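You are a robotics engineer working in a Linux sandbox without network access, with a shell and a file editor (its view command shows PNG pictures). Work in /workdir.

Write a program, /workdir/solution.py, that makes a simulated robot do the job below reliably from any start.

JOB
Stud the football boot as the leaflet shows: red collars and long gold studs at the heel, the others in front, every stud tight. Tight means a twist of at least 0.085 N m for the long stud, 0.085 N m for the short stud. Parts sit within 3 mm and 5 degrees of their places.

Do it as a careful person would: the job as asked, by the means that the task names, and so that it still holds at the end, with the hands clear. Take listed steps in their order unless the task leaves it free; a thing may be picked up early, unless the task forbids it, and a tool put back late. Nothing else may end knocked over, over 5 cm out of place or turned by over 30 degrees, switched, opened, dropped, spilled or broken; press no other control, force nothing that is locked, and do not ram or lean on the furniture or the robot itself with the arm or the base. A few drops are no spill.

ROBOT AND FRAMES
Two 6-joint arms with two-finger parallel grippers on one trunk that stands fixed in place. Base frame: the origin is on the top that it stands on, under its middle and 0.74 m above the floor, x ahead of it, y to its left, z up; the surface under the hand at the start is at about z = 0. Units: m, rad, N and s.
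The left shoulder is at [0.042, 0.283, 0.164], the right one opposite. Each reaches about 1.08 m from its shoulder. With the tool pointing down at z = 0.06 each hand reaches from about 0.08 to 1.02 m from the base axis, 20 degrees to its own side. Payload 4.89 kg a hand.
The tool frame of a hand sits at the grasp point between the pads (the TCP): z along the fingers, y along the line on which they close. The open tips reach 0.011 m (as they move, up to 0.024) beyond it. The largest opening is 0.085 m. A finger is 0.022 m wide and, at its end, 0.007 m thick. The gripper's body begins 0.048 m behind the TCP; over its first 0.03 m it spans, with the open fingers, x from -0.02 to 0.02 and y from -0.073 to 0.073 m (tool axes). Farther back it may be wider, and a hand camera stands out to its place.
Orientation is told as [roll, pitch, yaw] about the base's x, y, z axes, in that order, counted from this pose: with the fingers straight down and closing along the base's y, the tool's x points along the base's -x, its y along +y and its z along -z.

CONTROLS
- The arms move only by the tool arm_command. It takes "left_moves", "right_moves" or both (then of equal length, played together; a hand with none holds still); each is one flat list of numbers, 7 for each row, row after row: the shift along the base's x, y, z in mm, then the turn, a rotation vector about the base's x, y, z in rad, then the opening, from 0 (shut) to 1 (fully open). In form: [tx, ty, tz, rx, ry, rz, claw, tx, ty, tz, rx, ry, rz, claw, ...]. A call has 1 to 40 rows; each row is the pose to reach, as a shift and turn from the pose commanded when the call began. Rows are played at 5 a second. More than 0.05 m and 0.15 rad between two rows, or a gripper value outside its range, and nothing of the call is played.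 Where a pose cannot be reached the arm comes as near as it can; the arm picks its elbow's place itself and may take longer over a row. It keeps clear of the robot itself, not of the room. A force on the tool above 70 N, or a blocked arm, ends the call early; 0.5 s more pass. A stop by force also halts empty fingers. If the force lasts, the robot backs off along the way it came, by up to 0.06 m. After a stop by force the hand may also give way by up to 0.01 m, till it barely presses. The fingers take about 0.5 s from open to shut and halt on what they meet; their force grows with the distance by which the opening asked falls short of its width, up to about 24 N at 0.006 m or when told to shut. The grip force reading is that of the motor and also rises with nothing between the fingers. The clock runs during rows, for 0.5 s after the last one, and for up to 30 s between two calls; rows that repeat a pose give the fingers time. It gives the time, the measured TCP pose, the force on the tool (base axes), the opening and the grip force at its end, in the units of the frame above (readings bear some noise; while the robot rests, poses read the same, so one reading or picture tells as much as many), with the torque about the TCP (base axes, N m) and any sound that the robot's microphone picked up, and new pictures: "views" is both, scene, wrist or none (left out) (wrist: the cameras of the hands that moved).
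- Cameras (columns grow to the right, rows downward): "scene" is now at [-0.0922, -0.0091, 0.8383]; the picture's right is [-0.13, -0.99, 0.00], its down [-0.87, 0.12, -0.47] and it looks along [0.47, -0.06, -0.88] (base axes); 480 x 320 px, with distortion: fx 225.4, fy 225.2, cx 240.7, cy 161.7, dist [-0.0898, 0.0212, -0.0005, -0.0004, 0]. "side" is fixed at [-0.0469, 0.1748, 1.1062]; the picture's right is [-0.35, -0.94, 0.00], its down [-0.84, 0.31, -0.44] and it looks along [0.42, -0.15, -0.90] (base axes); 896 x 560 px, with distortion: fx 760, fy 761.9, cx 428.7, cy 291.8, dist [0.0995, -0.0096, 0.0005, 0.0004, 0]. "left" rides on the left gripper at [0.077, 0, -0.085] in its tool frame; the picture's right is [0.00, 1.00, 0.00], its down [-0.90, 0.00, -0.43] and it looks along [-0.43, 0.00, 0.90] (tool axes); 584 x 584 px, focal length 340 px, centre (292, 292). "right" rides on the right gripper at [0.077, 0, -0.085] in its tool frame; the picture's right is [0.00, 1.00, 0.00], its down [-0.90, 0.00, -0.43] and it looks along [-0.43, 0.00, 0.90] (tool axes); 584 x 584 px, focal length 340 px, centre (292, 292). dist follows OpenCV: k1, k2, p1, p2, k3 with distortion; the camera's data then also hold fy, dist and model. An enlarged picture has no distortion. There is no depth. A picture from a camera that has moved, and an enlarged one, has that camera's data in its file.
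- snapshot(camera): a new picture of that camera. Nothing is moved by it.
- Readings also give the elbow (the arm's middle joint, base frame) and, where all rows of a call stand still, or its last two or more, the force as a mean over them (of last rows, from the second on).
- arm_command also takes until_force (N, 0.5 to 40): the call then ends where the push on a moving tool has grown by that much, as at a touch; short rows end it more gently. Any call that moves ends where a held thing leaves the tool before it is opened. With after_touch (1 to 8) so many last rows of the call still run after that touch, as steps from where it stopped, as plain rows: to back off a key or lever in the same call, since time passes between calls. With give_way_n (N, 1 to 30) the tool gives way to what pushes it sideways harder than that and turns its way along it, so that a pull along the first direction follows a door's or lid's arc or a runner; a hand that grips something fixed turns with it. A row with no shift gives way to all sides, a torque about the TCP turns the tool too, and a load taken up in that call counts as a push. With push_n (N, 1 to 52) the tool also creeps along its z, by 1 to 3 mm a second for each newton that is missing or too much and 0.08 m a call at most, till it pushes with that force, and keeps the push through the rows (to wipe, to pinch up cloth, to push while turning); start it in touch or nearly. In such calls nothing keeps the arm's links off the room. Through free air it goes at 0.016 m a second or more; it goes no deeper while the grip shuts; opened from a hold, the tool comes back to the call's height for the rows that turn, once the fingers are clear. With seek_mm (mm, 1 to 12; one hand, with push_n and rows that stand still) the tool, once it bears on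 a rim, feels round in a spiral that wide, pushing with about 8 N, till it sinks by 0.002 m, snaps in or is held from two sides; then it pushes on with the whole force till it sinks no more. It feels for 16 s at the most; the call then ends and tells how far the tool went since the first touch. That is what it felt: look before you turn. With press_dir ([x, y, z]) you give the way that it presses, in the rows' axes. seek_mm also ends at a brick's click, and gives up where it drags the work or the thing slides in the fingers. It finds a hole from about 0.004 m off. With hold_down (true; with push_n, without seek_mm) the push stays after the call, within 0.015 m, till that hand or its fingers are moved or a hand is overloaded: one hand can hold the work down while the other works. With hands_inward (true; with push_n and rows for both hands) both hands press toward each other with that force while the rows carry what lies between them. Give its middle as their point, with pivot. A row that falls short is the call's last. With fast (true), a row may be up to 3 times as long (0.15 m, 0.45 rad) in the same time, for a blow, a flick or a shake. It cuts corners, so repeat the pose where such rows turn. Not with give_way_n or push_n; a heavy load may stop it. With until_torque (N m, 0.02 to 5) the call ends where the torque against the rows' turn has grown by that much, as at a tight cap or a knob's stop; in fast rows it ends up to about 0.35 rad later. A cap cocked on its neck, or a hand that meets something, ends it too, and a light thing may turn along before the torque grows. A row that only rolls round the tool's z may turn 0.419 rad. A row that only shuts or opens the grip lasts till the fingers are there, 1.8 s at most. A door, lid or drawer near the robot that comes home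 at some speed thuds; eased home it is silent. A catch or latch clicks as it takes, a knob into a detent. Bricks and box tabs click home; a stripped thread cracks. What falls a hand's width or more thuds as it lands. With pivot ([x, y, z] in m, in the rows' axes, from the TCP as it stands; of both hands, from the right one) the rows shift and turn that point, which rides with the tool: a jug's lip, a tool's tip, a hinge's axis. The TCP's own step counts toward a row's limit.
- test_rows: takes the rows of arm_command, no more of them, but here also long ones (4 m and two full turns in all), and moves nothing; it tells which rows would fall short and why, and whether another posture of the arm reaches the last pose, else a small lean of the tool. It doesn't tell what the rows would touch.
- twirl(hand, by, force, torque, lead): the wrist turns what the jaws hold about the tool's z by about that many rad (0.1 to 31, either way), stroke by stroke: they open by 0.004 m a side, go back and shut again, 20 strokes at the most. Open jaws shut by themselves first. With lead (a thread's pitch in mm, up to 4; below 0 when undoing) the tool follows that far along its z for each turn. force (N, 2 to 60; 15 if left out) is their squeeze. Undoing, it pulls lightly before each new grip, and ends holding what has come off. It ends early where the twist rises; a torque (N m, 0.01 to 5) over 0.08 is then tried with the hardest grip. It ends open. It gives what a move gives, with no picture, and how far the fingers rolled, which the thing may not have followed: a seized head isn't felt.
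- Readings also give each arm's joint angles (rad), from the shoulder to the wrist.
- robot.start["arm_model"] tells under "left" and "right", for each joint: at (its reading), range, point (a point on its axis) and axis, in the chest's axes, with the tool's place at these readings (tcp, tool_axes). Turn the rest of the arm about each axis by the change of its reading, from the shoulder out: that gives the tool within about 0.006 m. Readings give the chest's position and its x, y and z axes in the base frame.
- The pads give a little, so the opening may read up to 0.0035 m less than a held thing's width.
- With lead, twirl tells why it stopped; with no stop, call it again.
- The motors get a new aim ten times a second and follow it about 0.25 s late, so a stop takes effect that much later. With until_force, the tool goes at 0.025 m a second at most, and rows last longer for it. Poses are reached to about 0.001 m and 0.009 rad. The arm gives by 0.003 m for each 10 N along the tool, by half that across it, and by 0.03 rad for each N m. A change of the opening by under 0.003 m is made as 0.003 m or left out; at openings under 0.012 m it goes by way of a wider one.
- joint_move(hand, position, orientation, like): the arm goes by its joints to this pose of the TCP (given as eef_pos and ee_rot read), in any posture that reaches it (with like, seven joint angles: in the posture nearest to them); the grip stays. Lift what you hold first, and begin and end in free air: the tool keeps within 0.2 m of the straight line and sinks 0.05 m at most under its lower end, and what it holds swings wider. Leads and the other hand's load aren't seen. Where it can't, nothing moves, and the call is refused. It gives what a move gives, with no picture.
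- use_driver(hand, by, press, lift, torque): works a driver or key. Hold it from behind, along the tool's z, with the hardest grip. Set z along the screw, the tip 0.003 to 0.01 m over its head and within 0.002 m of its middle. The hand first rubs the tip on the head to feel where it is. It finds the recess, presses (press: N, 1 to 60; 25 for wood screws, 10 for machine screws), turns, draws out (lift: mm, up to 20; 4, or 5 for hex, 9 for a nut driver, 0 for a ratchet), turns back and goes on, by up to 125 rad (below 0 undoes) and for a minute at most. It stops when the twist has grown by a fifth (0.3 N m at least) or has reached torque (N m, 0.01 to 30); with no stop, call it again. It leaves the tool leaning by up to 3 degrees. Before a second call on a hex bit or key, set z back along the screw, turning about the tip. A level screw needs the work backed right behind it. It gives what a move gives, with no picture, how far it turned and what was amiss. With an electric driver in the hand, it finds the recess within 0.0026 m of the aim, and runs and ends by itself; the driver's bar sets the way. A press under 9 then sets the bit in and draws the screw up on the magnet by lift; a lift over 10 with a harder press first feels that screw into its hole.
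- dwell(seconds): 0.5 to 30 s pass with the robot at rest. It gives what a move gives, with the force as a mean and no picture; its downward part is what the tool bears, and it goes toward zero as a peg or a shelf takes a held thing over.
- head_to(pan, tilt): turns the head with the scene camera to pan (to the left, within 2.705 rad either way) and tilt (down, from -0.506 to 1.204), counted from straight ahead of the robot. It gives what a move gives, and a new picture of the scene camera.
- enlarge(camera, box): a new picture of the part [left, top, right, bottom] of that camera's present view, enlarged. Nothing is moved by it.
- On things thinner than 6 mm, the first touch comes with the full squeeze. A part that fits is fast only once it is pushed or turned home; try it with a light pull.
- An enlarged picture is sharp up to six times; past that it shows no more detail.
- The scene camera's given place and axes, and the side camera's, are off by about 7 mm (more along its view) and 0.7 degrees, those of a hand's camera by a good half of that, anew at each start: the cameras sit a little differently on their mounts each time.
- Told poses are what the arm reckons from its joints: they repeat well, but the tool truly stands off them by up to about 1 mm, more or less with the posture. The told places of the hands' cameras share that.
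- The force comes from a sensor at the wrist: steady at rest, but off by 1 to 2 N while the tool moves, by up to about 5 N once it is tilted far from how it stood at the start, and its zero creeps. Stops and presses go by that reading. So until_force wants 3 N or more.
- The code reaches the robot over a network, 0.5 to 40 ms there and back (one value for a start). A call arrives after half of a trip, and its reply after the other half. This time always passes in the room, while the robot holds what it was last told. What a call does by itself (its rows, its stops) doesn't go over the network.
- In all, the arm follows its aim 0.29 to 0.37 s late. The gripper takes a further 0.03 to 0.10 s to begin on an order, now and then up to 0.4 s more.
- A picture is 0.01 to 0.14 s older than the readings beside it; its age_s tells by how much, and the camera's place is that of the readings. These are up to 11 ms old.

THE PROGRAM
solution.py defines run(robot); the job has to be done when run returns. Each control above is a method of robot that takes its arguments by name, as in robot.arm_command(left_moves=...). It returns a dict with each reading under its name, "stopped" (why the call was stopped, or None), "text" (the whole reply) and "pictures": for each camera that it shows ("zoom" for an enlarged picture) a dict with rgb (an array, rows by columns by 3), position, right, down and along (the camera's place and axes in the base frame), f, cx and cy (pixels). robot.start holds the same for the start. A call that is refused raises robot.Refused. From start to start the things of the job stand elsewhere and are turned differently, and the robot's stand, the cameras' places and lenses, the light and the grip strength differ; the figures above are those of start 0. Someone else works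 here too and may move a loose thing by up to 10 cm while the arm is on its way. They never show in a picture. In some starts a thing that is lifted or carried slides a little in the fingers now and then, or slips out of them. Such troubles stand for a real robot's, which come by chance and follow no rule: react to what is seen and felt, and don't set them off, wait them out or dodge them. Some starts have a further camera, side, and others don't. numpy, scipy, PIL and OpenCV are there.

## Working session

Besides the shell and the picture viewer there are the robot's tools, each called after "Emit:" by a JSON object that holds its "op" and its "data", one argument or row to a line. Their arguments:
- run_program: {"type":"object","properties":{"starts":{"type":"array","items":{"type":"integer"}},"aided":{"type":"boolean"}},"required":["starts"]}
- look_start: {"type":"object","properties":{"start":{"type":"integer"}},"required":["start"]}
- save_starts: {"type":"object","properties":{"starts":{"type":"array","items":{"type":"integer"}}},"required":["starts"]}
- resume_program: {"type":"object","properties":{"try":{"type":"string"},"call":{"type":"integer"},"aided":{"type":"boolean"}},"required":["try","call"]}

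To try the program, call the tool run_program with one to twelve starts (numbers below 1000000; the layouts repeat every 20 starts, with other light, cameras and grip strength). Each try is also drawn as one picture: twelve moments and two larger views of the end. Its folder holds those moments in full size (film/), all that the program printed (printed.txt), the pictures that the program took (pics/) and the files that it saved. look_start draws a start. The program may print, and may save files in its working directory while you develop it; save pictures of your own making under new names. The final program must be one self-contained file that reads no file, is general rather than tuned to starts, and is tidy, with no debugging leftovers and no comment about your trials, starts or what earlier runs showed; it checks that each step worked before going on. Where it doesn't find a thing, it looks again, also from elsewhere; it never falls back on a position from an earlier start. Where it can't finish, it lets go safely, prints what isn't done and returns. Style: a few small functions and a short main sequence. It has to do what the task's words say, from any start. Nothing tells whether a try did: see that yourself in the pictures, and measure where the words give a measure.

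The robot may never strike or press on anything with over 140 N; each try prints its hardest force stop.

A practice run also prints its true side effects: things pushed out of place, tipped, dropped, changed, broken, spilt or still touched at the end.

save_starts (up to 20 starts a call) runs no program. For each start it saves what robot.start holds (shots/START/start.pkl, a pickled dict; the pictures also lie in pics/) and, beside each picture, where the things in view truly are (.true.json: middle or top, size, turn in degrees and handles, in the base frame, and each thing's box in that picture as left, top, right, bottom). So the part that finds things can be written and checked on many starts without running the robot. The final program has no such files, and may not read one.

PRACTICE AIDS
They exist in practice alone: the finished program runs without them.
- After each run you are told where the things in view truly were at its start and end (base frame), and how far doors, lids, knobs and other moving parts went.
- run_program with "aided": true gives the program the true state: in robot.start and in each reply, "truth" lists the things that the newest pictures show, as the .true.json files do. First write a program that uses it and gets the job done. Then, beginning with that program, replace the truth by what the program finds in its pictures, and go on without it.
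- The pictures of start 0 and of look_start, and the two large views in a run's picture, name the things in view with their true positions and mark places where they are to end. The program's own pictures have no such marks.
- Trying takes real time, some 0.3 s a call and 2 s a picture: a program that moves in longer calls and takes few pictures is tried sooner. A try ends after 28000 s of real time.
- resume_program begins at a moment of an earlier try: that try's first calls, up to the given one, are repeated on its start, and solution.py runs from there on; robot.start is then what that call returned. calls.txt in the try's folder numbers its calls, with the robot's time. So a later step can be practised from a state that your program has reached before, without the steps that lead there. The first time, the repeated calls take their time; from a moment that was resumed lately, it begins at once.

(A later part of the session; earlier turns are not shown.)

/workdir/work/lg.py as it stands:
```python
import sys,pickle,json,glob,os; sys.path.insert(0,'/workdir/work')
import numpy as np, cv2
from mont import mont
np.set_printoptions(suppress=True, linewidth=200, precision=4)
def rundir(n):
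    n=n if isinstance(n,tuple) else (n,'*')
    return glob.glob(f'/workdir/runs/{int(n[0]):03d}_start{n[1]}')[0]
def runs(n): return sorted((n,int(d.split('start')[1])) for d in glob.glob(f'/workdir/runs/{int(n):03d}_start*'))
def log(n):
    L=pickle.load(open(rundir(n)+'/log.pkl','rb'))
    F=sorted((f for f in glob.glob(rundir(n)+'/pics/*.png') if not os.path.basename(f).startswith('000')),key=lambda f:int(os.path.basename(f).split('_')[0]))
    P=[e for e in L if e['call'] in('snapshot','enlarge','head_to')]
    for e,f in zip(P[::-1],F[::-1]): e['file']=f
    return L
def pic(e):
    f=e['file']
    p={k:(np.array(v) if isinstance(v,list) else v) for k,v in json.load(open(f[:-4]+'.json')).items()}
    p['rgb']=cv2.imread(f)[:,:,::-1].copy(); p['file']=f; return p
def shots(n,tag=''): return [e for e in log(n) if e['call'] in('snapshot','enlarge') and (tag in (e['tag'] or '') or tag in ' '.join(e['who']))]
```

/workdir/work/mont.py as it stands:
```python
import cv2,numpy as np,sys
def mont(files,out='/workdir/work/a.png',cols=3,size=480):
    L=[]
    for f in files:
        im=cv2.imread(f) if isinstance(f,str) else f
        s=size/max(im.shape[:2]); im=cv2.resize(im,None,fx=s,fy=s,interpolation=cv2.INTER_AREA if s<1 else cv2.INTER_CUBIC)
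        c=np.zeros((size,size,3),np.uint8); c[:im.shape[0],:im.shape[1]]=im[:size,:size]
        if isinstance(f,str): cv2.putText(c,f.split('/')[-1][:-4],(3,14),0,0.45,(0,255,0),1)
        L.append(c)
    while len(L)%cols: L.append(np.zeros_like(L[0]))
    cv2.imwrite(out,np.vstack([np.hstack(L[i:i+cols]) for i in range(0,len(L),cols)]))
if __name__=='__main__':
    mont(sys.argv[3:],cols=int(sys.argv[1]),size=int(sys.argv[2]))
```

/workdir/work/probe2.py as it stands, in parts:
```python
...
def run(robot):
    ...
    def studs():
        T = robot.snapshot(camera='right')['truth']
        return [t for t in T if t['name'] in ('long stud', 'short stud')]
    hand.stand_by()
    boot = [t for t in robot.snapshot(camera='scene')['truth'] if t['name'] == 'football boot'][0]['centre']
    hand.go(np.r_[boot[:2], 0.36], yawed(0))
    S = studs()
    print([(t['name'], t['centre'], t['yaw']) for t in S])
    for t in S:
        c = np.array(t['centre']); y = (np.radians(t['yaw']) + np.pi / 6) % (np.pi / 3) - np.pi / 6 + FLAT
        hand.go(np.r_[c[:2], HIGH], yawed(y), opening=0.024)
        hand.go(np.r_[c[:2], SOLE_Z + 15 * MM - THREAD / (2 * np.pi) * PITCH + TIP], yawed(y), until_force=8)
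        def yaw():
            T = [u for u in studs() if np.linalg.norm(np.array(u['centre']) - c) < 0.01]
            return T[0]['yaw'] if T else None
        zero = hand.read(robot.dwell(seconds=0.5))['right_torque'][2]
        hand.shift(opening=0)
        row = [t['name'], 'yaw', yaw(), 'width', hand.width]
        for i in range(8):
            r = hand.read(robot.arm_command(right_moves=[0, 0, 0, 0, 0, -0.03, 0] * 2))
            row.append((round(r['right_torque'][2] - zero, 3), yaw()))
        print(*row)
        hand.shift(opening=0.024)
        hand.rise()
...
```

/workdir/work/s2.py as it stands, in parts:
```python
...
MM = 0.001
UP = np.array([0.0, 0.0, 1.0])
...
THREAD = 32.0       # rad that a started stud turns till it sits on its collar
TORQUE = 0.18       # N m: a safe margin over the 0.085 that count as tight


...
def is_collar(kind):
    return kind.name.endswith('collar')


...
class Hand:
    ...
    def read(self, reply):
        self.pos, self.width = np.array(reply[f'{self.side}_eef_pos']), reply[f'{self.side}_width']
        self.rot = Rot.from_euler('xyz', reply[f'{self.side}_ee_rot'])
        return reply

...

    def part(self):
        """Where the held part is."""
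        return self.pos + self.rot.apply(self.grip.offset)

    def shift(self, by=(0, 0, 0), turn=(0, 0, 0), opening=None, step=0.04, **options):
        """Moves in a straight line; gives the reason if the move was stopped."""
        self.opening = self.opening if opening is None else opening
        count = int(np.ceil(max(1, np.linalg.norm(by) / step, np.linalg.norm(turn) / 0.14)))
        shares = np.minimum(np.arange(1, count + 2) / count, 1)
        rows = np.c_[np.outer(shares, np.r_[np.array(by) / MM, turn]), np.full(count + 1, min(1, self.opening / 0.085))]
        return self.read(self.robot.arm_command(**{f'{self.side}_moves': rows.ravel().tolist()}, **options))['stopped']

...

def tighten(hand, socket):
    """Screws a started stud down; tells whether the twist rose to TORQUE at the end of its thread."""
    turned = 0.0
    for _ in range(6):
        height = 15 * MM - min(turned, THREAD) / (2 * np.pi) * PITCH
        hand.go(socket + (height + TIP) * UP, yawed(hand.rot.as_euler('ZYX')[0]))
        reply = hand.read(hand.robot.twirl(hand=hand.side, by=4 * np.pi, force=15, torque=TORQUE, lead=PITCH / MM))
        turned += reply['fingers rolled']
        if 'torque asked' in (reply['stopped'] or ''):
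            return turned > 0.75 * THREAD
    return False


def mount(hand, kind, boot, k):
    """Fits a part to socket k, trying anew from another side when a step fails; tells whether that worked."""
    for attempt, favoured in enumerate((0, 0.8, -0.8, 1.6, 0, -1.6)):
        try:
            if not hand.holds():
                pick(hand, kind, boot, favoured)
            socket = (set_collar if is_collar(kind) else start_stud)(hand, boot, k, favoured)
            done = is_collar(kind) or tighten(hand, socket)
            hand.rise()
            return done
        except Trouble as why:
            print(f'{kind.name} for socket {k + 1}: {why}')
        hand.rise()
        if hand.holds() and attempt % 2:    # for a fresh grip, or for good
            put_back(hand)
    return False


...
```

Emit:
{"op": "resume_program", "data": {
  "try": "027_start7408",
  "call": 396
}}

```text
start 7408: the program ran to its end; ended at 1525 s after 48 calls; force stops 0; side effects: none; picture: runs/030_start7408/film.png
truly, at the start (base frame, m): football boot middle [0.308, 0.009, 0.086], turned 167.0 degrees; red stud collar middle [0.349, 0.283, 0.014], turned -108.0 degrees; red stud collar middle [0.315, 0.185, 0.014], turned 159.0 degrees; yellow stud collar middle [0.303, 0.267, 0.014], turned -91.0 degrees; yellow stud collar middle [0.302, 0.222, 0.014], turned -91.0 degrees; yellow stud collar middle [0.362, 0.221, 0.014], turned -91.0 degrees; yellow stud collar middle [0.361, 0.176, 0.014], turned -91.0 degrees; long stud middle [0.305, -0.268, 0.025], turned -90.0 degrees; long stud middle [0.364, -0.314, 0.025], turned -90.0 degrees; short stud middle [0.305, -0.223, 0.023], turned -90.0 degrees; short stud middle [0.365, -0.224, 0.023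], turned -90.0 degrees; short stud middle [0.365, -0.269, 0.023], turned -90.0 degrees; short stud middle [0.304, -0.313, 0.023], turned -90.0 degrees; boot leaflet middle [0.571, 0.339, 0.133], turned -90.0 degrees; stud board middle [0.335, -0.269, 0.01], turned -90.0 degrees; collar board middle [0.332, 0.221, 0.005], turned -91.0 degrees
truly, at the end (base frame, m): football boot middle [0.306, 0.009, 0.086], turned 167.0 degrees; red stud collar middle [0.406, 0.008, 0.169], turned -109.0 degrees; red stud collar middle [0.397, -0.033, 0.169], turned 174.0 degrees; yellow stud collar middle [0.219, 0.006, 0.169], turned -91.0 degrees; yellow stud collar middle [0.283, 0.043, 0.169], turned -92.0 degrees; yellow stud collar middle [0.229, 0.049, 0.169], turned -91.0 degrees; yellow stud collar middle [0.271, -0.013, 0.169], turned -91.0 degrees; long stud middle [0.397, -0.034, 0.178], turned 87.0 degrees; long stud middle [0.406, 0.007, 0.178], turned 96.0 degrees; short stud middle [0.283, 0.043, 0.176], turned 85.0 degrees; short stud middle [0.228, 0.049, 0.176], turned 85.0 degrees; short stud middle [0.218, 0.006, 0.176], turned 85.0 degrees; short stud middle [0.27, -0.013, 0.176], turned 86.0 degrees
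0.5 [0.01, 0.0, 0.01, 0.0, 0.01, 0.0, 0.01, 0.0, 0.01, 0.0, 0.0, 0.0] [0.02  0.018 0.005] [0.104 0.142 0.196]
2 [0.0, 0.0, 0.0, 0.0, 0.01, 0.0, 0.0, 0.0, 0.0, -0.01, 0.0, 0.0] [0.033 0.034 0.004] [0.216 0.258 0.247]
6 [0.0, 0.0, 0.0, 0.0, 0.0, -0.01, -0.01, 0.0, 0.01, 0.0, 0.01, -0.01] [0.02  0.035 0.006] [0.242 0.149 0.144]
t: 1493.9
left_eef_pos: [0.2502, 0.8997, 0.3995]
left_ee_rot: [0.002, -0.002, 0.0]
left_force: [-0.5, -0.4, 0.1]
left_mean force: [-0.55, -0.43, 0.44]
left_torque: [0.07, -0.12, 0.01]
left_width: 0.0308
left_finger_force: 0.0
left_joint angles: [-1.457, 0.023, 0.0, 1.414, 1.438, 1.569, -1.457]
left_elbow: [0.068, 0.4289, 0.5891]
right_eef_pos: [0.2508, -0.8997, 0.3993]
right_ee_rot: [0.0, 0.0, -0.005]
right_force: [0.0, -0.5, 0.6]
right_mean force: [0.28, -0.7, 0.79]
right_torque: [0.06, -0.01, -0.01]
right_width: 0.0248
right_finger_force: 0.1
right_joint angles: [-1.454, 0.023, 0.0, 1.414, 1.438, 1.571, -1.45]
right_elbow: [0.0682, -0.429, 0.5889]
chest position: [0.0, -0.0001, 0.1641]
chest axes: [[1.0, 0.0, 0.0], [0.0, 1.0, 0.0], [0.0, 0.0, 1.0]]
head pan, tilt: [-0.187, 1.063]
[0.0, 0.0, -0.01, 0.0, -0.01, 0.0, -0.01, 0.0, -0.01, 0.0, -0.02, 0.0]
```

```bash
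cd /workdir; python3 - <<'E'
s=open('work/probe2.py').read()
a=s.index("        row = [t['name']"); b=s.index("        hand.shift(opening=0.024)")
s=s[:a]+'''        print(t['name'], 'yaw', yaw(), 'width', hand.width)
        for i in range(26):
            r = hand.read(robot.arm_command(right_moves=[0, 0, 0, 0, 0, -0.05, 0] * 2))
            snd = [l for l in r['text'].split('\\n') if 'sound' in l or 'crack' in l]
            T = np.array([robot.dwell(seconds=0.5)['right_torque'][2] - zero for _ in range(6)])
            print('  ', yaw(), 'mean %.3f sd %.3f' % (T.mean(), T.std()), hand.width, *snd)
            if hand.width > 0.0155 or snd: break
'''+s[b:]
s=s.replace("for t in S:","for t in S[1:3]:")
open('work/probe4.py','w').write(s)
E
cat work/s2.py work/probe4.py > solution.py
```

```text
(no output)
```

Emit:
{"op": "resume_program", "data": {
  "try": "027_start7408",
  "call": 396,
  "aided": true
}}

```text
start 7408: the program ran to its end; ended at 1613 s after 259 calls; force stops 0; side effects: none; picture: runs/031_start7408/film.png
truly, at the start (base frame, m): football boot middle [0.308, 0.009, 0.086], turned 167.0 degrees; red stud collar middle [0.349, 0.283, 0.014], turned -108.0 degrees; red stud collar middle [0.315, 0.185, 0.014], turned 159.0 degrees; yellow stud collar middle [0.303, 0.267, 0.014], turned -91.0 degrees; yellow stud collar middle [0.302, 0.222, 0.014], turned -91.0 degrees; yellow stud collar middle [0.362, 0.221, 0.014], turned -91.0 degrees; yellow stud collar middle [0.361, 0.176, 0.014], turned -91.0 degrees; long stud middle [0.305, -0.268, 0.025], turned -90.0 degrees; long stud middle [0.364, -0.314, 0.025], turned -90.0 degrees; short stud middle [0.305, -0.223, 0.023], turned -90.0 degrees; short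 stud middle [0.365, -0.224, 0.023], turned -90.0 degrees; short stud middle [0.365, -0.269, 0.023], turned -90.0 degrees; short stud middle [0.304, -0.313, 0.023], turned -90.0 degrees; boot leaflet middle [0.571, 0.339, 0.133], turned -90.0 degrees; stud board middle [0.335, -0.269, 0.01], turned -90.0 degrees; collar board middle [0.332, 0.221, 0.005], turned -91.0 degrees
truly, at the end (base frame, m): football boot middle [0.306, 0.008, 0.086], turned 167.0 degrees; red stud collar middle [0.406, 0.008, 0.169], turned -112.0 degrees; red stud collar middle [0.397, -0.034, 0.169], turned 174.0 degrees; yellow stud collar middle [0.219, 0.006, 0.169], turned -91.0 degrees; yellow stud collar middle [0.283, 0.043, 0.169], turned -95.0 degrees; yellow stud collar middle [0.229, 0.049, 0.169], turned -91.0 degrees; yellow stud collar middle [0.271, -0.013, 0.169], turned -91.0 degrees; long stud middle [0.397, -0.034, 0.178], turned 87.0 degrees; long stud middle [0.406, 0.007, 0.178], turned 64.0 degrees; short stud middle [0.283, 0.043, 0.176], turned 63.0 degrees; short stud middle [0.228, 0.049, 0.176], turned 85.0 degrees; short stud middle [0.218, 0.006, 0.176], turned 85.0 degrees; short stud middle [0.27, -0.013, 0.176], turned 86.0 degrees; collar board middle [0.332, 0.221, 0.005], turned -91.0 degrees; stud board middle [0.335, -0.269, 0.01], turned -90.0 degrees; boot leaflet middle [0.571, 0.339, 0.133], turned -90.0 degrees
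[('long stud', [0.397, -0.034, 0.178], 87.0), ('long stud', [0.406, 0.007, 0.178], 96.0), ('short stud', [0.283, 0.043, 0.176], 85.0), ('short stud', [0.228, 0.049, 0.176], 85.0), ('short stud', [0.218, 0.006, 0.176], 85.0), ('short stud', [0.27, -0.013, 0.176], 86.0)]
long stud yaw 96.0 width 0.014
   94.0 mean 0.043 sd 0.009 0.014
   91.0 mean 0.040 sd 0.008 0.014
   89.0 mean 0.048 sd 0.007 0.014
   86.0 mean 0.072 sd 0.020 0.014
   84.0 mean 0.080 sd 0.013 0.014
   81.0 mean 0.090 sd 0.016 0.014
   79.0 mean 0.098 sd 0.021 0.014
   76.0 mean 0.117 sd 0.020 0.0144
   74.0 mean 0.123 sd 0.024 0.0144
   72.0 mean 0.137 sd 0.024 0.0144
   69.0 mean 0.152 sd 0.043 0.0144
   68.0 mean 0.110 sd 0.016 0.0144
   67.0 mean 0.115 sd 0.019 0.0149
   66.0 mean 0.105 sd 0.026 0.0149
   66.0 mean 0.108 sd 0.017 0.0152
   65.0 mean 0.100 sd 0.012 0.0152
   64.0 mean 0.097 sd 0.027 0.0156
short stud yaw 85.0 width 0.014
   84.0 mean 0.075 sd 0.021 0.014
   82.0 mean 0.110 sd 0.021 0.014
   79.0 mean 0.113 sd 0.021 0.014
   77.0 mean 0.138 sd 0.027 0.0144
   74.0 mean 0.123 sd 0.036 0.0144
   72.0 mean 0.160 sd 0.029 0.0144
   70.0 mean 0.157 sd 0.025 0.0144
   67.0 mean 0.153 sd 0.040 0.0144
   66.0 mean 0.122 sd 0.017 0.0149
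   66.0 mean 0.112 sd 0.013 0.0149
   65.0 mean 0.128 sd 0.042 0.0152
   64.0 mean 0.108 sd 0.011 0.0152
   63.0 mean 0.117 sd 0.032 0.0156
```

```bash
cd /workdir; cp work/s2.py solution.py; python3 - <<'E'
import sys; sys.path.insert(0,'work')
from lg import *
out=[]
for r in (15,17,18,22,23):
  for n in runs(r):
    try: L=log(n)
    except Exception as e: continue
    f=[e['reply']['right_finger_force'] for e in L if e['call']=='arm_command' and 'right_width' in e['reply'] and 0.013<e['reply']['right_width']<0.0145]
    if f: out.append((round(float(np.median(f)),1),n))
print(sorted(out))
E
grep -h -m3 -n "twirl" runs/027_start7408/calls.txt; grep -n twirl runs/027_start7408/calls.txt | tr '\n' ' '
```

```text
[(19.6, (22, 202)), (19.8, (15, 14)), (20.8, (15, 6)), (20.8, (22, 201)), (21.8, (22, 208)), (21.8, (23, 217)), (22.9, (17, 27)), (22.9, (17, 28)), (22.9, (22, 206)), (23.7, (15, 0)), (23.8, (22, 200)), (23.8, (23, 213)), (23.8, (23, 219)), (23.9, (22, 219)), (23.9, (23, 200)), (24.8, (22, 204)), (24.9, (23, 218)), (25.8, (18, 57)), (25.8, (18, 63)), (26.8, (17, 33)), (26.8, (18, 41)), (26.8, (18, 47)), (26.9, (15, 9)), (29.8, (17, 32)), (30.7, (18, 25)), (30.8, (23, 25)), (31.8, (22, 205)), (31.8, (23, 215)), (31.9, (15, 16)), (31.9, (22, 215)), (32.7, (22, 207)), (33.8, (15, 3)), (33.8, (15, 11)), (34.8, (15, 10)), (34.9, (15, 5)), (35.8, (17, 37)), (35.8, (18, 53)), (36.8, (18, 48)), (36.8, (18, 55)), (38.0, (17, 21)), (38.7, (23, 39)), (38.9, (18, 39)), (39.8, (18, 24)), (39.8, (18, 52)), (39.8, (18, 58)), (40.8, (15, 2)), (40.8, (22, 212)), (41.7, (15, 4)), (43.7, (22, 203)), (43.8, (15, 19))]
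130:130 243.3 s twirl
132:132 292.1 s twirl
134:134 337.5 s twirl
130:130 243.3 s twirl 132:132 292.1 s twirl 134:134 337.5 s twirl 160:160 421.1 s twirl 162:162 469.6 s twirl 164:164 514.4 s twirl 298:298 743.5 s twirl 300:300 792.0 s twirl 302:302 836.5 s twirl 328:328 919.3 s twirl 330:330 967.5 s twirl 332:332 1012.8 s twirl 358:358 1096.2 s twirl 360:360 1145.0 s twirl 362:362 1188.7 s twirl 388:388 1271.3 s twirl 390:390 1319.8 s twirl 392:392 1364.5 s twirl 
```

```bash
cd /workdir; python3 - <<'E'
s=open('work/s2.py').read()
s=s.replace('''TORQUE = 0.18       # N m: a safe margin over the 0.085 that count as tight
''','''SEATED = 0.18       # N m: the peak of twist that ends the screwing down
TIGHT = 0.085       # N m: the twist that a stud has to bear steadily
''')
s=s.replace('''    def part(self):
''','''    def twist(self):
        """The torque about the upright, as a mean over some seconds at rest."""
        return np.mean([self.robot.dwell(seconds=0.5)[f'{self.side}_torque'][2] for _ in range(8)])

    def part(self):
''')
s=s.replace('''def tighten(hand, socket):
    """Screws a started stud down; tells whether the twist rose to TORQUE at the end of its thread."""''','''def screw_down(hand, socket):
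    """Screws a started stud in; tells whether the twist rose at the end of its thread."""''')
s=s.replace('torque=TORQUE','torque=SEATED')
s=s.replace('''def mount(hand, kind, boot, k):''','''def tighten(hand):
    """Turns a seated stud on, step by step, till it bears well over TIGHT; tells whether it is tight."""
    wide, zero, most = hand.opening, hand.twist(), 0.0
    hand.shift(opening=0)
    flats = hand.width
    for _ in range(15):
        hand.shift(turn=-0.04 * UP)
        most = max(most, hand.twist() - zero)
        if most > 1.4 * TIGHT or hand.width > flats + 0.6 * MM:     # or its corners prise the jaws apart
            break
    hand.shift(opening=wide)
    return most > TIGHT


def mount(hand, kind, boot, k):''')
s=s.replace("done = is_collar(kind) or tighten(hand, socket)","done = is_collar(kind) or (screw_down(hand, socket) and tighten(hand))")
open('work/s3.py','w').write(s)
open('work/probe5.py','w').write('''

_twist, _tighten, _row = Hand.twist, tighten, []
def twist(h):
    v = _twist(h); _row.append('%.3f/%.1f' % (v, h.width * 1000)); return v
Hand.twist = twist
def tighten(hand):
    def yaw():
        r = hand.robot.snapshot(camera='right')
        T = [u for u in r['truth'] if u['name'] in ('long stud', 'short stud') and np.linalg.norm((np.array(u['centre']) - hand.pos)[:2]) < 0.01]
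        return T[0]['yaw'] if T else None
    _row.clear(); y0 = yaw(); ok = _tighten(hand)
    print(ok, y0, '->', yaw(), *_row)
    return ok
''')
E
awk 'length>120' work/s3.py; cat work/s3.py work/probe5.py > solution.py; diff work/s2.py work/s3.py | wc -l
```

```text
39
```

Emit:
{"op": "run_program", "data": {
  "starts": [202,14,203,7404],
  "aided": true
}}

```text
start 202: the program ran to its end; ended at 1731 s after 750 calls; force stops 0; side effects: none; picture: runs/032_start202/film.png
truly, at the start (base frame, m): football boot middle [0.284, 0.022, 0.086], turned -98.0 degrees; red stud collar middle [0.315, 0.325, 0.014], turned -90.0 degrees; red stud collar middle [0.255, 0.235, 0.014], turned -90.0 degrees; yellow stud collar middle [0.255, 0.325, 0.014], turned -90.0 degrees; yellow stud collar middle [0.243, 0.273, 0.014], turned -170.0 degrees; yellow stud collar middle [0.315, 0.28, 0.014], turned -90.0 degrees; yellow stud collar middle [0.315, 0.235, 0.014], turned -90.0 degrees; long stud middle [0.248, -0.238, 0.025], turned -91.0 degrees; long stud middle [0.307, -0.283, 0.025], turned -91.0 degrees; short stud middle [0.248, -0.193, 0.023], turned -91.0 degrees; short stud middle [0.308, -0.193, 0.023], turned -91.0 degrees; short stud middle [0.308, -0.238, 0.023], turned -91.0 degrees; short stud middle [0.247, -0.283, 0.023], turned -91.0 degrees; boot leaflet middle [0.494, 0.334, 0.133], turned -97.0 degrees; stud board middle [0.278, -0.238, 0.01], turned -91.0 degrees
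truly, at the end (base frame, m): football boot middle [0.284, 0.02, 0.086], turned -98.0 degrees; red stud collar middle [0.318, 0.114, 0.169], turned -99.0 degrees; red stud collar middle [0.277, 0.12, 0.169], turned -91.0 degrees; yellow stud collar middle [0.251, -0.006, 0.169], turned -85.0 degrees; yellow stud collar middle [0.309, -0.014, 0.169], turned -171.0 degrees; yellow stud collar middle [0.293, -0.067, 0.169], turned -99.0 degrees; yellow stud collar middle [0.25, -0.061, 0.169], turned -121.0 degrees; long stud middle [0.318, 0.114, 0.178], turned 83.0 degrees; long stud middle [0.277, 0.12, 0.178], turned 83.0 degrees; short stud middle [0.25, -0.061, 0.176], turned 21.0 degrees; short stud middle [0.251, -0.006, 0.176], turned 82.0 degrees; short stud middle [0.308, -0.014, 0.176], turned 81.0 degrees; short stud middle [0.293, -0.067, 0.176], turned 80.0 degrees
True 88.0 -> 83.0 0.005/24.1 0.086/14.3 0.110/14.3 0.096/14.3 0.082/14.8
True 87.0 -> 82.0 0.005/22.1 0.096/14.3 0.101/14.3 0.089/14.3 0.070/14.8
yellow collar for socket 4: it is not between the fingers
True 87.0 -> 81.0 0.009/22.1 0.083/14.3 0.096/14.3 0.105/14.3 0.081/14.3 0.069/14.8
True 90.0 -> 81.0 0.001/22.1 0.050/14.0 0.088/14.3 0.101/14.3 0.113/14.3 0.109/14.3 0.109/14.3 0.086/14.8
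True 86.0 -> 80.0 0.009/22.1 0.112/14.3 0.104/14.3 0.103/14.3 0.091/14.3 0.080/14.8
True 27.0 -> 21.0 0.025/22.1 0.114/14.3 0.121/14.3 0.116/14.3 0.108/14.3 0.099/14.8

start 14: the program ran to its end; ended at 1666 s after 682 calls; force stops 0; side effects: none; picture: runs/032_start14/film.png
truly, at the start (base frame, m): football boot middle [0.344, -0.014, 0.086], turned -79.0 degrees; red stud collar middle [0.371, 0.273, 0.014], turned -91.0 degrees; red stud collar middle [0.323, 0.173, 0.014], turned -10.0 degrees; yellow stud collar middle [0.311, 0.274, 0.014], turned -91.0 degrees; yellow stud collar middle [0.311, 0.229, 0.014], turned -91.0 degrees; yellow stud collar middle [0.371, 0.228, 0.014], turned -91.0 degrees; yellow stud collar middle [0.37, 0.183, 0.014], turned -91.0 degrees; long stud middle [0.302, -0.277, 0.025], turned -91.0 degrees; long stud middle [0.362, -0.323, 0.025], turned -91.0 degrees; short stud middle [0.303, -0.232, 0.023], turned -91.0 degrees; short stud middle [0.363, -0.233, 0.023], turned -91.0 degrees; short stud middle [0.362, -0.278, 0.023], turned -91.0 degrees; short stud middle [0.302, -0.322, 0.023], turned -91.0 degrees; boot leaflet middle [0.573, 0.289, 0.133], turned -83.0 degrees; stud board middle [0.332, -0.277, 0.01], turned -91.0 degrees; collar board middle [0.341, 0.229, 0.005], turned -91.0 degrees
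truly, at the end (base frame, m): football boot middle [0.343, -0.015, 0.086], turned -79.0 degrees; red stud collar middle [0.304, 0.077, 0.169], turned -92.0 degrees; red stud collar middle [0.345, 0.086, 0.169], turned -57.0 degrees; yellow stud collar middle [0.38, -0.094, 0.169], turned -93.0 degrees; yellow stud collar middle [0.377, -0.039, 0.169], turned -93.0 degrees; yellow stud collar middle [0.32, -0.05, 0.169], turned -92.0 degrees; yellow stud collar middle [0.337, -0.102, 0.169], turned -109.0 degrees; long stud middle [0.345, 0.085, 0.178], turned 82.0 degrees; long stud middle [0.303, 0.077, 0.178], turned 83.0 degrees; short stud middle [0.337, -0.103, 0.176], turned 81.0 degrees; short stud middle [0.32, -0.05, 0.176], turned 82.0 degrees; short stud middle [0.38, -0.094, 0.176], turned 81.0 degrees; short stud middle [0.377, -0.039, 0.176], turned 83.0 degrees
True 86.0 -> 82.0 -0.014/22.1 0.078/14.3 0.082/14.3 0.084/14.3 0.058/15.0
True 87.0 -> 83.0 -0.021/22.1 0.074/14.3 0.071/14.3 0.060/14.3 0.050/15.0
True 88.0 -> 83.0 -0.014/22.1 0.065/14.3 0.081/14.3 0.059/14.3 0.060/15.0
True 87.0 -> 82.0 -0.018/22.1 0.061/14.3 0.073/14.3 0.069/14.3 0.049/15.0
True 86.0 -> 81.0 -0.007/22.1 0.076/14.3 0.098/14.3 0.088/14.3 0.061/15.0
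True 86.0 -> 81.0 -0.005/22.1 0.080/14.3 0.101/14.3 0.086/14.3 0.085/15.0

start 203: the program ran to its end; ended at 1854 s after 862 calls; force stops 0; side effects: none; picture: runs/032_start203/film.png
truly, at the start (base frame, m): football boot middle [0.287, 0.008, 0.086], turned 157.0 degrees; red stud collar middle [0.317, 0.306, 0.014], turned -95.0 degrees; red stud collar middle [0.249, 0.222, 0.014], turned -95.0 degrees; yellow stud collar middle [0.257, 0.312, 0.014], turned -95.0 degrees; yellow stud collar middle [0.253, 0.267, 0.014], turned -95.0 degrees; yellow stud collar middle [0.313, 0.262, 0.014], turned -95.0 degrees; yellow stud collar middle [0.308, 0.217, 0.014], turned -95.0 degrees; long stud middle [0.259, -0.219, 0.025], turned -84.0 degrees; long stud middle [0.323, -0.258, 0.025], turned -84.0 degrees; short stud middle [0.254, -0.175, 0.023], turned -84.0 degrees; short stud middle [0.314, -0.169, 0.023], turned -84.0 degrees; short stud middle [0.319, -0.214, 0.023], turned -84.0 degrees; short stud middle [0.263, -0.264, 0.023], turned -84.0 degrees; boot leaflet middle [0.488, 0.351, 0.133], turned -88.0 degrees
truly, at the end (base frame, m): football boot middle [0.286, 0.008, 0.086], turned 157.0 degrees; red stud collar middle [0.383, -0.011, 0.169], turned -97.0 degrees; red stud collar middle [0.368, -0.049, 0.169], turned -98.0 degrees; yellow stud collar middle [0.269, 0.047, 0.169], turned -81.0 degrees; yellow stud collar middle [0.199, 0.022, 0.169], turned -97.0 degrees; yellow stud collar middle [0.246, -0.006, 0.169], turned -98.0 degrees; yellow stud collar middle [0.217, 0.062, 0.169], turned -97.0 degrees; long stud middle [0.367, -0.05, 0.178], turned 71.0 degrees; long stud middle [0.384, -0.011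, 0.178], turned 77.0 degrees; short stud middle [0.269, 0.047, 0.176], turned 75.0 degrees; short stud middle [0.247, -0.007, 0.176], turned 73.0 degrees; short stud middle [0.199, 0.021, 0.176], turned 76.0 degrees; short stud middle [0.216, 0.062, 0.176], turned 73.0 degrees
True 87.0 -> 70.0 -0.005/21.6 0.022/13.9 0.041/13.9 0.073/13.9 0.079/13.9 0.075/13.9 0.108/13.9 0.096/13.9 0.114/13.9 0.135/14.4
True 87.0 -> 76.0 -0.014/21.6 0.028/13.9 0.035/13.9 0.062/13.9 0.059/13.9 0.066/13.9 0.107/13.9
True 87.0 -> 72.0 -0.010/21.6 0.039/13.9 0.044/13.9 0.065/13.9 0.081/13.9 0.064/13.9 0.103/13.9 0.107/13.9 0.134/13.9
True 88.0 -> 74.0 -0.015/21.6 0.034/13.9 0.061/13.9 0.054/13.9 0.082/13.9 0.075/13.9 0.101/13.9 0.105/13.9
True 87.0 -> 75.0 -0.014/21.6 0.050/13.9 0.084/13.9 0.078/13.9 0.064/13.9 0.094/13.9 0.120/13.9
True 88.0 -> 73.0 -0.018/21.6 0.034/13.9 0.034/13.9 0.070/13.9 0.071/13.9 0.078/13.9 0.085/13.9 0.098/13.9 0.104/13.9

start 7404: the program ran to its end; ended at 1737 s after 766 calls; force stops 0; side effects: none; picture: runs/032_start7404/film.png
truly, at the start (base frame, m): football boot middle [0.275, 0.132, 0.086], turned -74.0 degrees; red stud collar middle [0.312, 0.441, 0.014], turned -4.0 degrees; red stud collar middle [0.255, 0.335, 0.014], turned -90.0 degrees; yellow stud collar middle [0.255, 0.425, 0.014], turned -90.0 degrees; yellow stud collar middle [0.255, 0.38, 0.014], turned -90.0 degrees; yellow stud collar middle [0.301, 0.373, 0.014], turned -25.0 degrees; yellow stud collar middle [0.315, 0.335, 0.014], turned -90.0 degrees; long stud middle [0.257, -0.112, 0.025], turned -97.0 degrees; long stud middle [0.311, -0.164, 0.025], turned -97.0 degrees; short stud middle [0.263, -0.068, 0.023], turned -97.0 degrees; short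 stud middle [0.322, -0.075, 0.023], turned -97.0 degrees; short stud middle [0.317, -0.12, 0.023], turned -97.0 degrees; short stud middle [0.251, -0.157, 0.023], turned -97.0 degrees; stud board middle [0.287, -0.116, 0.01], turned -97.0 degrees
truly, at the end (base frame, m): football boot middle [0.276, 0.131, 0.086], turned -74.0 degrees; red stud collar middle [0.23, 0.22, 0.169], turned -5.0 degrees; red stud collar middle [0.27, 0.231, 0.169], turned -104.0 degrees; yellow stud collar middle [0.257, 0.094, 0.169], turned -123.0 degrees; yellow stud collar middle [0.313, 0.11, 0.169], turned -91.0 degrees; yellow stud collar middle [0.279, 0.043, 0.169], turned -39.0 degrees; yellow stud collar middle [0.321, 0.055, 0.169], turned -91.0 degrees; long stud middle [0.27, 0.231, 0.178], turned 78.0 degrees; long stud middle [0.23, 0.219, 0.178], turned 73.0 degrees; short stud middle [0.312, 0.11, 0.176], turned 15.0 degrees; short stud middle [0.256, 0.094, 0.176], turned 19.0 degrees; short stud middle [0.278, 0.043, 0.176], turned 78.0 degrees; short stud middle [0.32, 0.055, 0.176], turned 79.0 degrees
red collar for socket 1: it is no longer where it was seen
True 85.0 -> 78.0 -0.011/21.5 0.041/14.0 0.096/14.0 0.096/14.0 0.106/14.0 0.112/14.4
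True 85.0 -> 72.0 0.020/21.5 0.049/14.0 0.079/14.0 0.095/14.0 0.111/14.0 0.110/14.4 0.122/14.4 0.134/14.4 0.145/14.4
True 24.0 -> 15.0 0.010/21.5 0.045/14.0 0.080/14.0 0.109/14.0 0.105/14.0 0.126/14.4 0.134/14.4
True 25.0 -> 19.0 0.009/21.5 0.061/14.0 0.084/14.0 0.101/14.0 0.131/14.0
True 84.0 -> 79.0 0.000/21.8 0.048/14.0 0.071/14.0 0.075/14.0 0.130/14.0
True 85.0 -> 78.0 -0.006/21.5 0.045/14.0 0.079/14.0 0.084/14.0 0.096/14.0 0.129/14.0
```

```bash
cd /workdir; python3 - <<'E'
s=open('work/s3.py').read()
a=s.index('def tighten(hand):'); b=s.index('def mount(hand, kind')
s=s[:a]+'''def tighten(hand):
    """Turns a seated stud on, step by step, till it steadily bears over TIGHT or its corners prise the jaws apart."""
    wide, zero = hand.opening, hand.twist()
    hand.shift(opening=0)
    flats = hand.width
    for _ in range(10):
        hand.shift(turn=-0.04 * UP)
        tight = hand.twist() - zero > 1.2 * TIGHT or hand.width > flats + 0.6 * MM
        if tight:
            break
    hand.shift(opening=wide)
    return tight


'''+s[b:]
s=s.replace("TIGHT = 0.085       # N m: the twist that a stud has to bear steadily","TIGHT = 0.085       # N m: the twist that counts as tight")
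open('work/s3.py','w').write(s)
E
awk 'length>120' work/s3.py; cp work/s3.py solution.py; python3 -c "import solution"; diff work/s2.py solution.py
```

```text
22c22,23
< TORQUE = 0.18       # N m: a safe margin over the 0.085 that count as tight
---
> SEATED = 0.18       # N m: the peak of twist that ends the screwing down
> TIGHT = 0.085       # N m: the twist that counts as tight
244a246,249
>     def twist(self):
>         """The torque about the upright, as a mean over some seconds at rest."""
>         return np.mean([self.robot.dwell(seconds=0.5)[f'{self.side}_torque'][2] for _ in range(8)])
> 
520,521c525,526
< def tighten(hand, socket):
<     """Screws a started stud down; tells whether the twist rose to TORQUE at the end of its thread."""
---
> def screw_down(hand, socket):
>     """Screws a started stud in; tells whether the twist rose at the end of its thread."""
526c531
<         reply = hand.read(hand.robot.twirl(hand=hand.side, by=4 * np.pi, force=15, torque=TORQUE, lead=PITCH / MM))
---
>         reply = hand.read(hand.robot.twirl(hand=hand.side, by=4 * np.pi, force=15, torque=SEATED, lead=PITCH / MM))
532a538,551
> def tighten(hand):
>     """Turns a seated stud on, step by step, till it steadily bears over TIGHT or its corners prise the jaws apart."""
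>     wide, zero = hand.opening, hand.twist()
>     hand.shift(opening=0)
>     flats = hand.width
>     for _ in range(10):
>         hand.shift(turn=-0.04 * UP)
>         tight = hand.twist() - zero > 1.2 * TIGHT or hand.width > flats + 0.6 * MM
>         if tight:
>             break
>     hand.shift(opening=wide)
>     return tight
> 
> 
540c559
<             done = is_collar(kind) or tighten(hand, socket)
---
>             done = is_collar(kind) or (screw_down(hand, socket) and tighten(hand))
```

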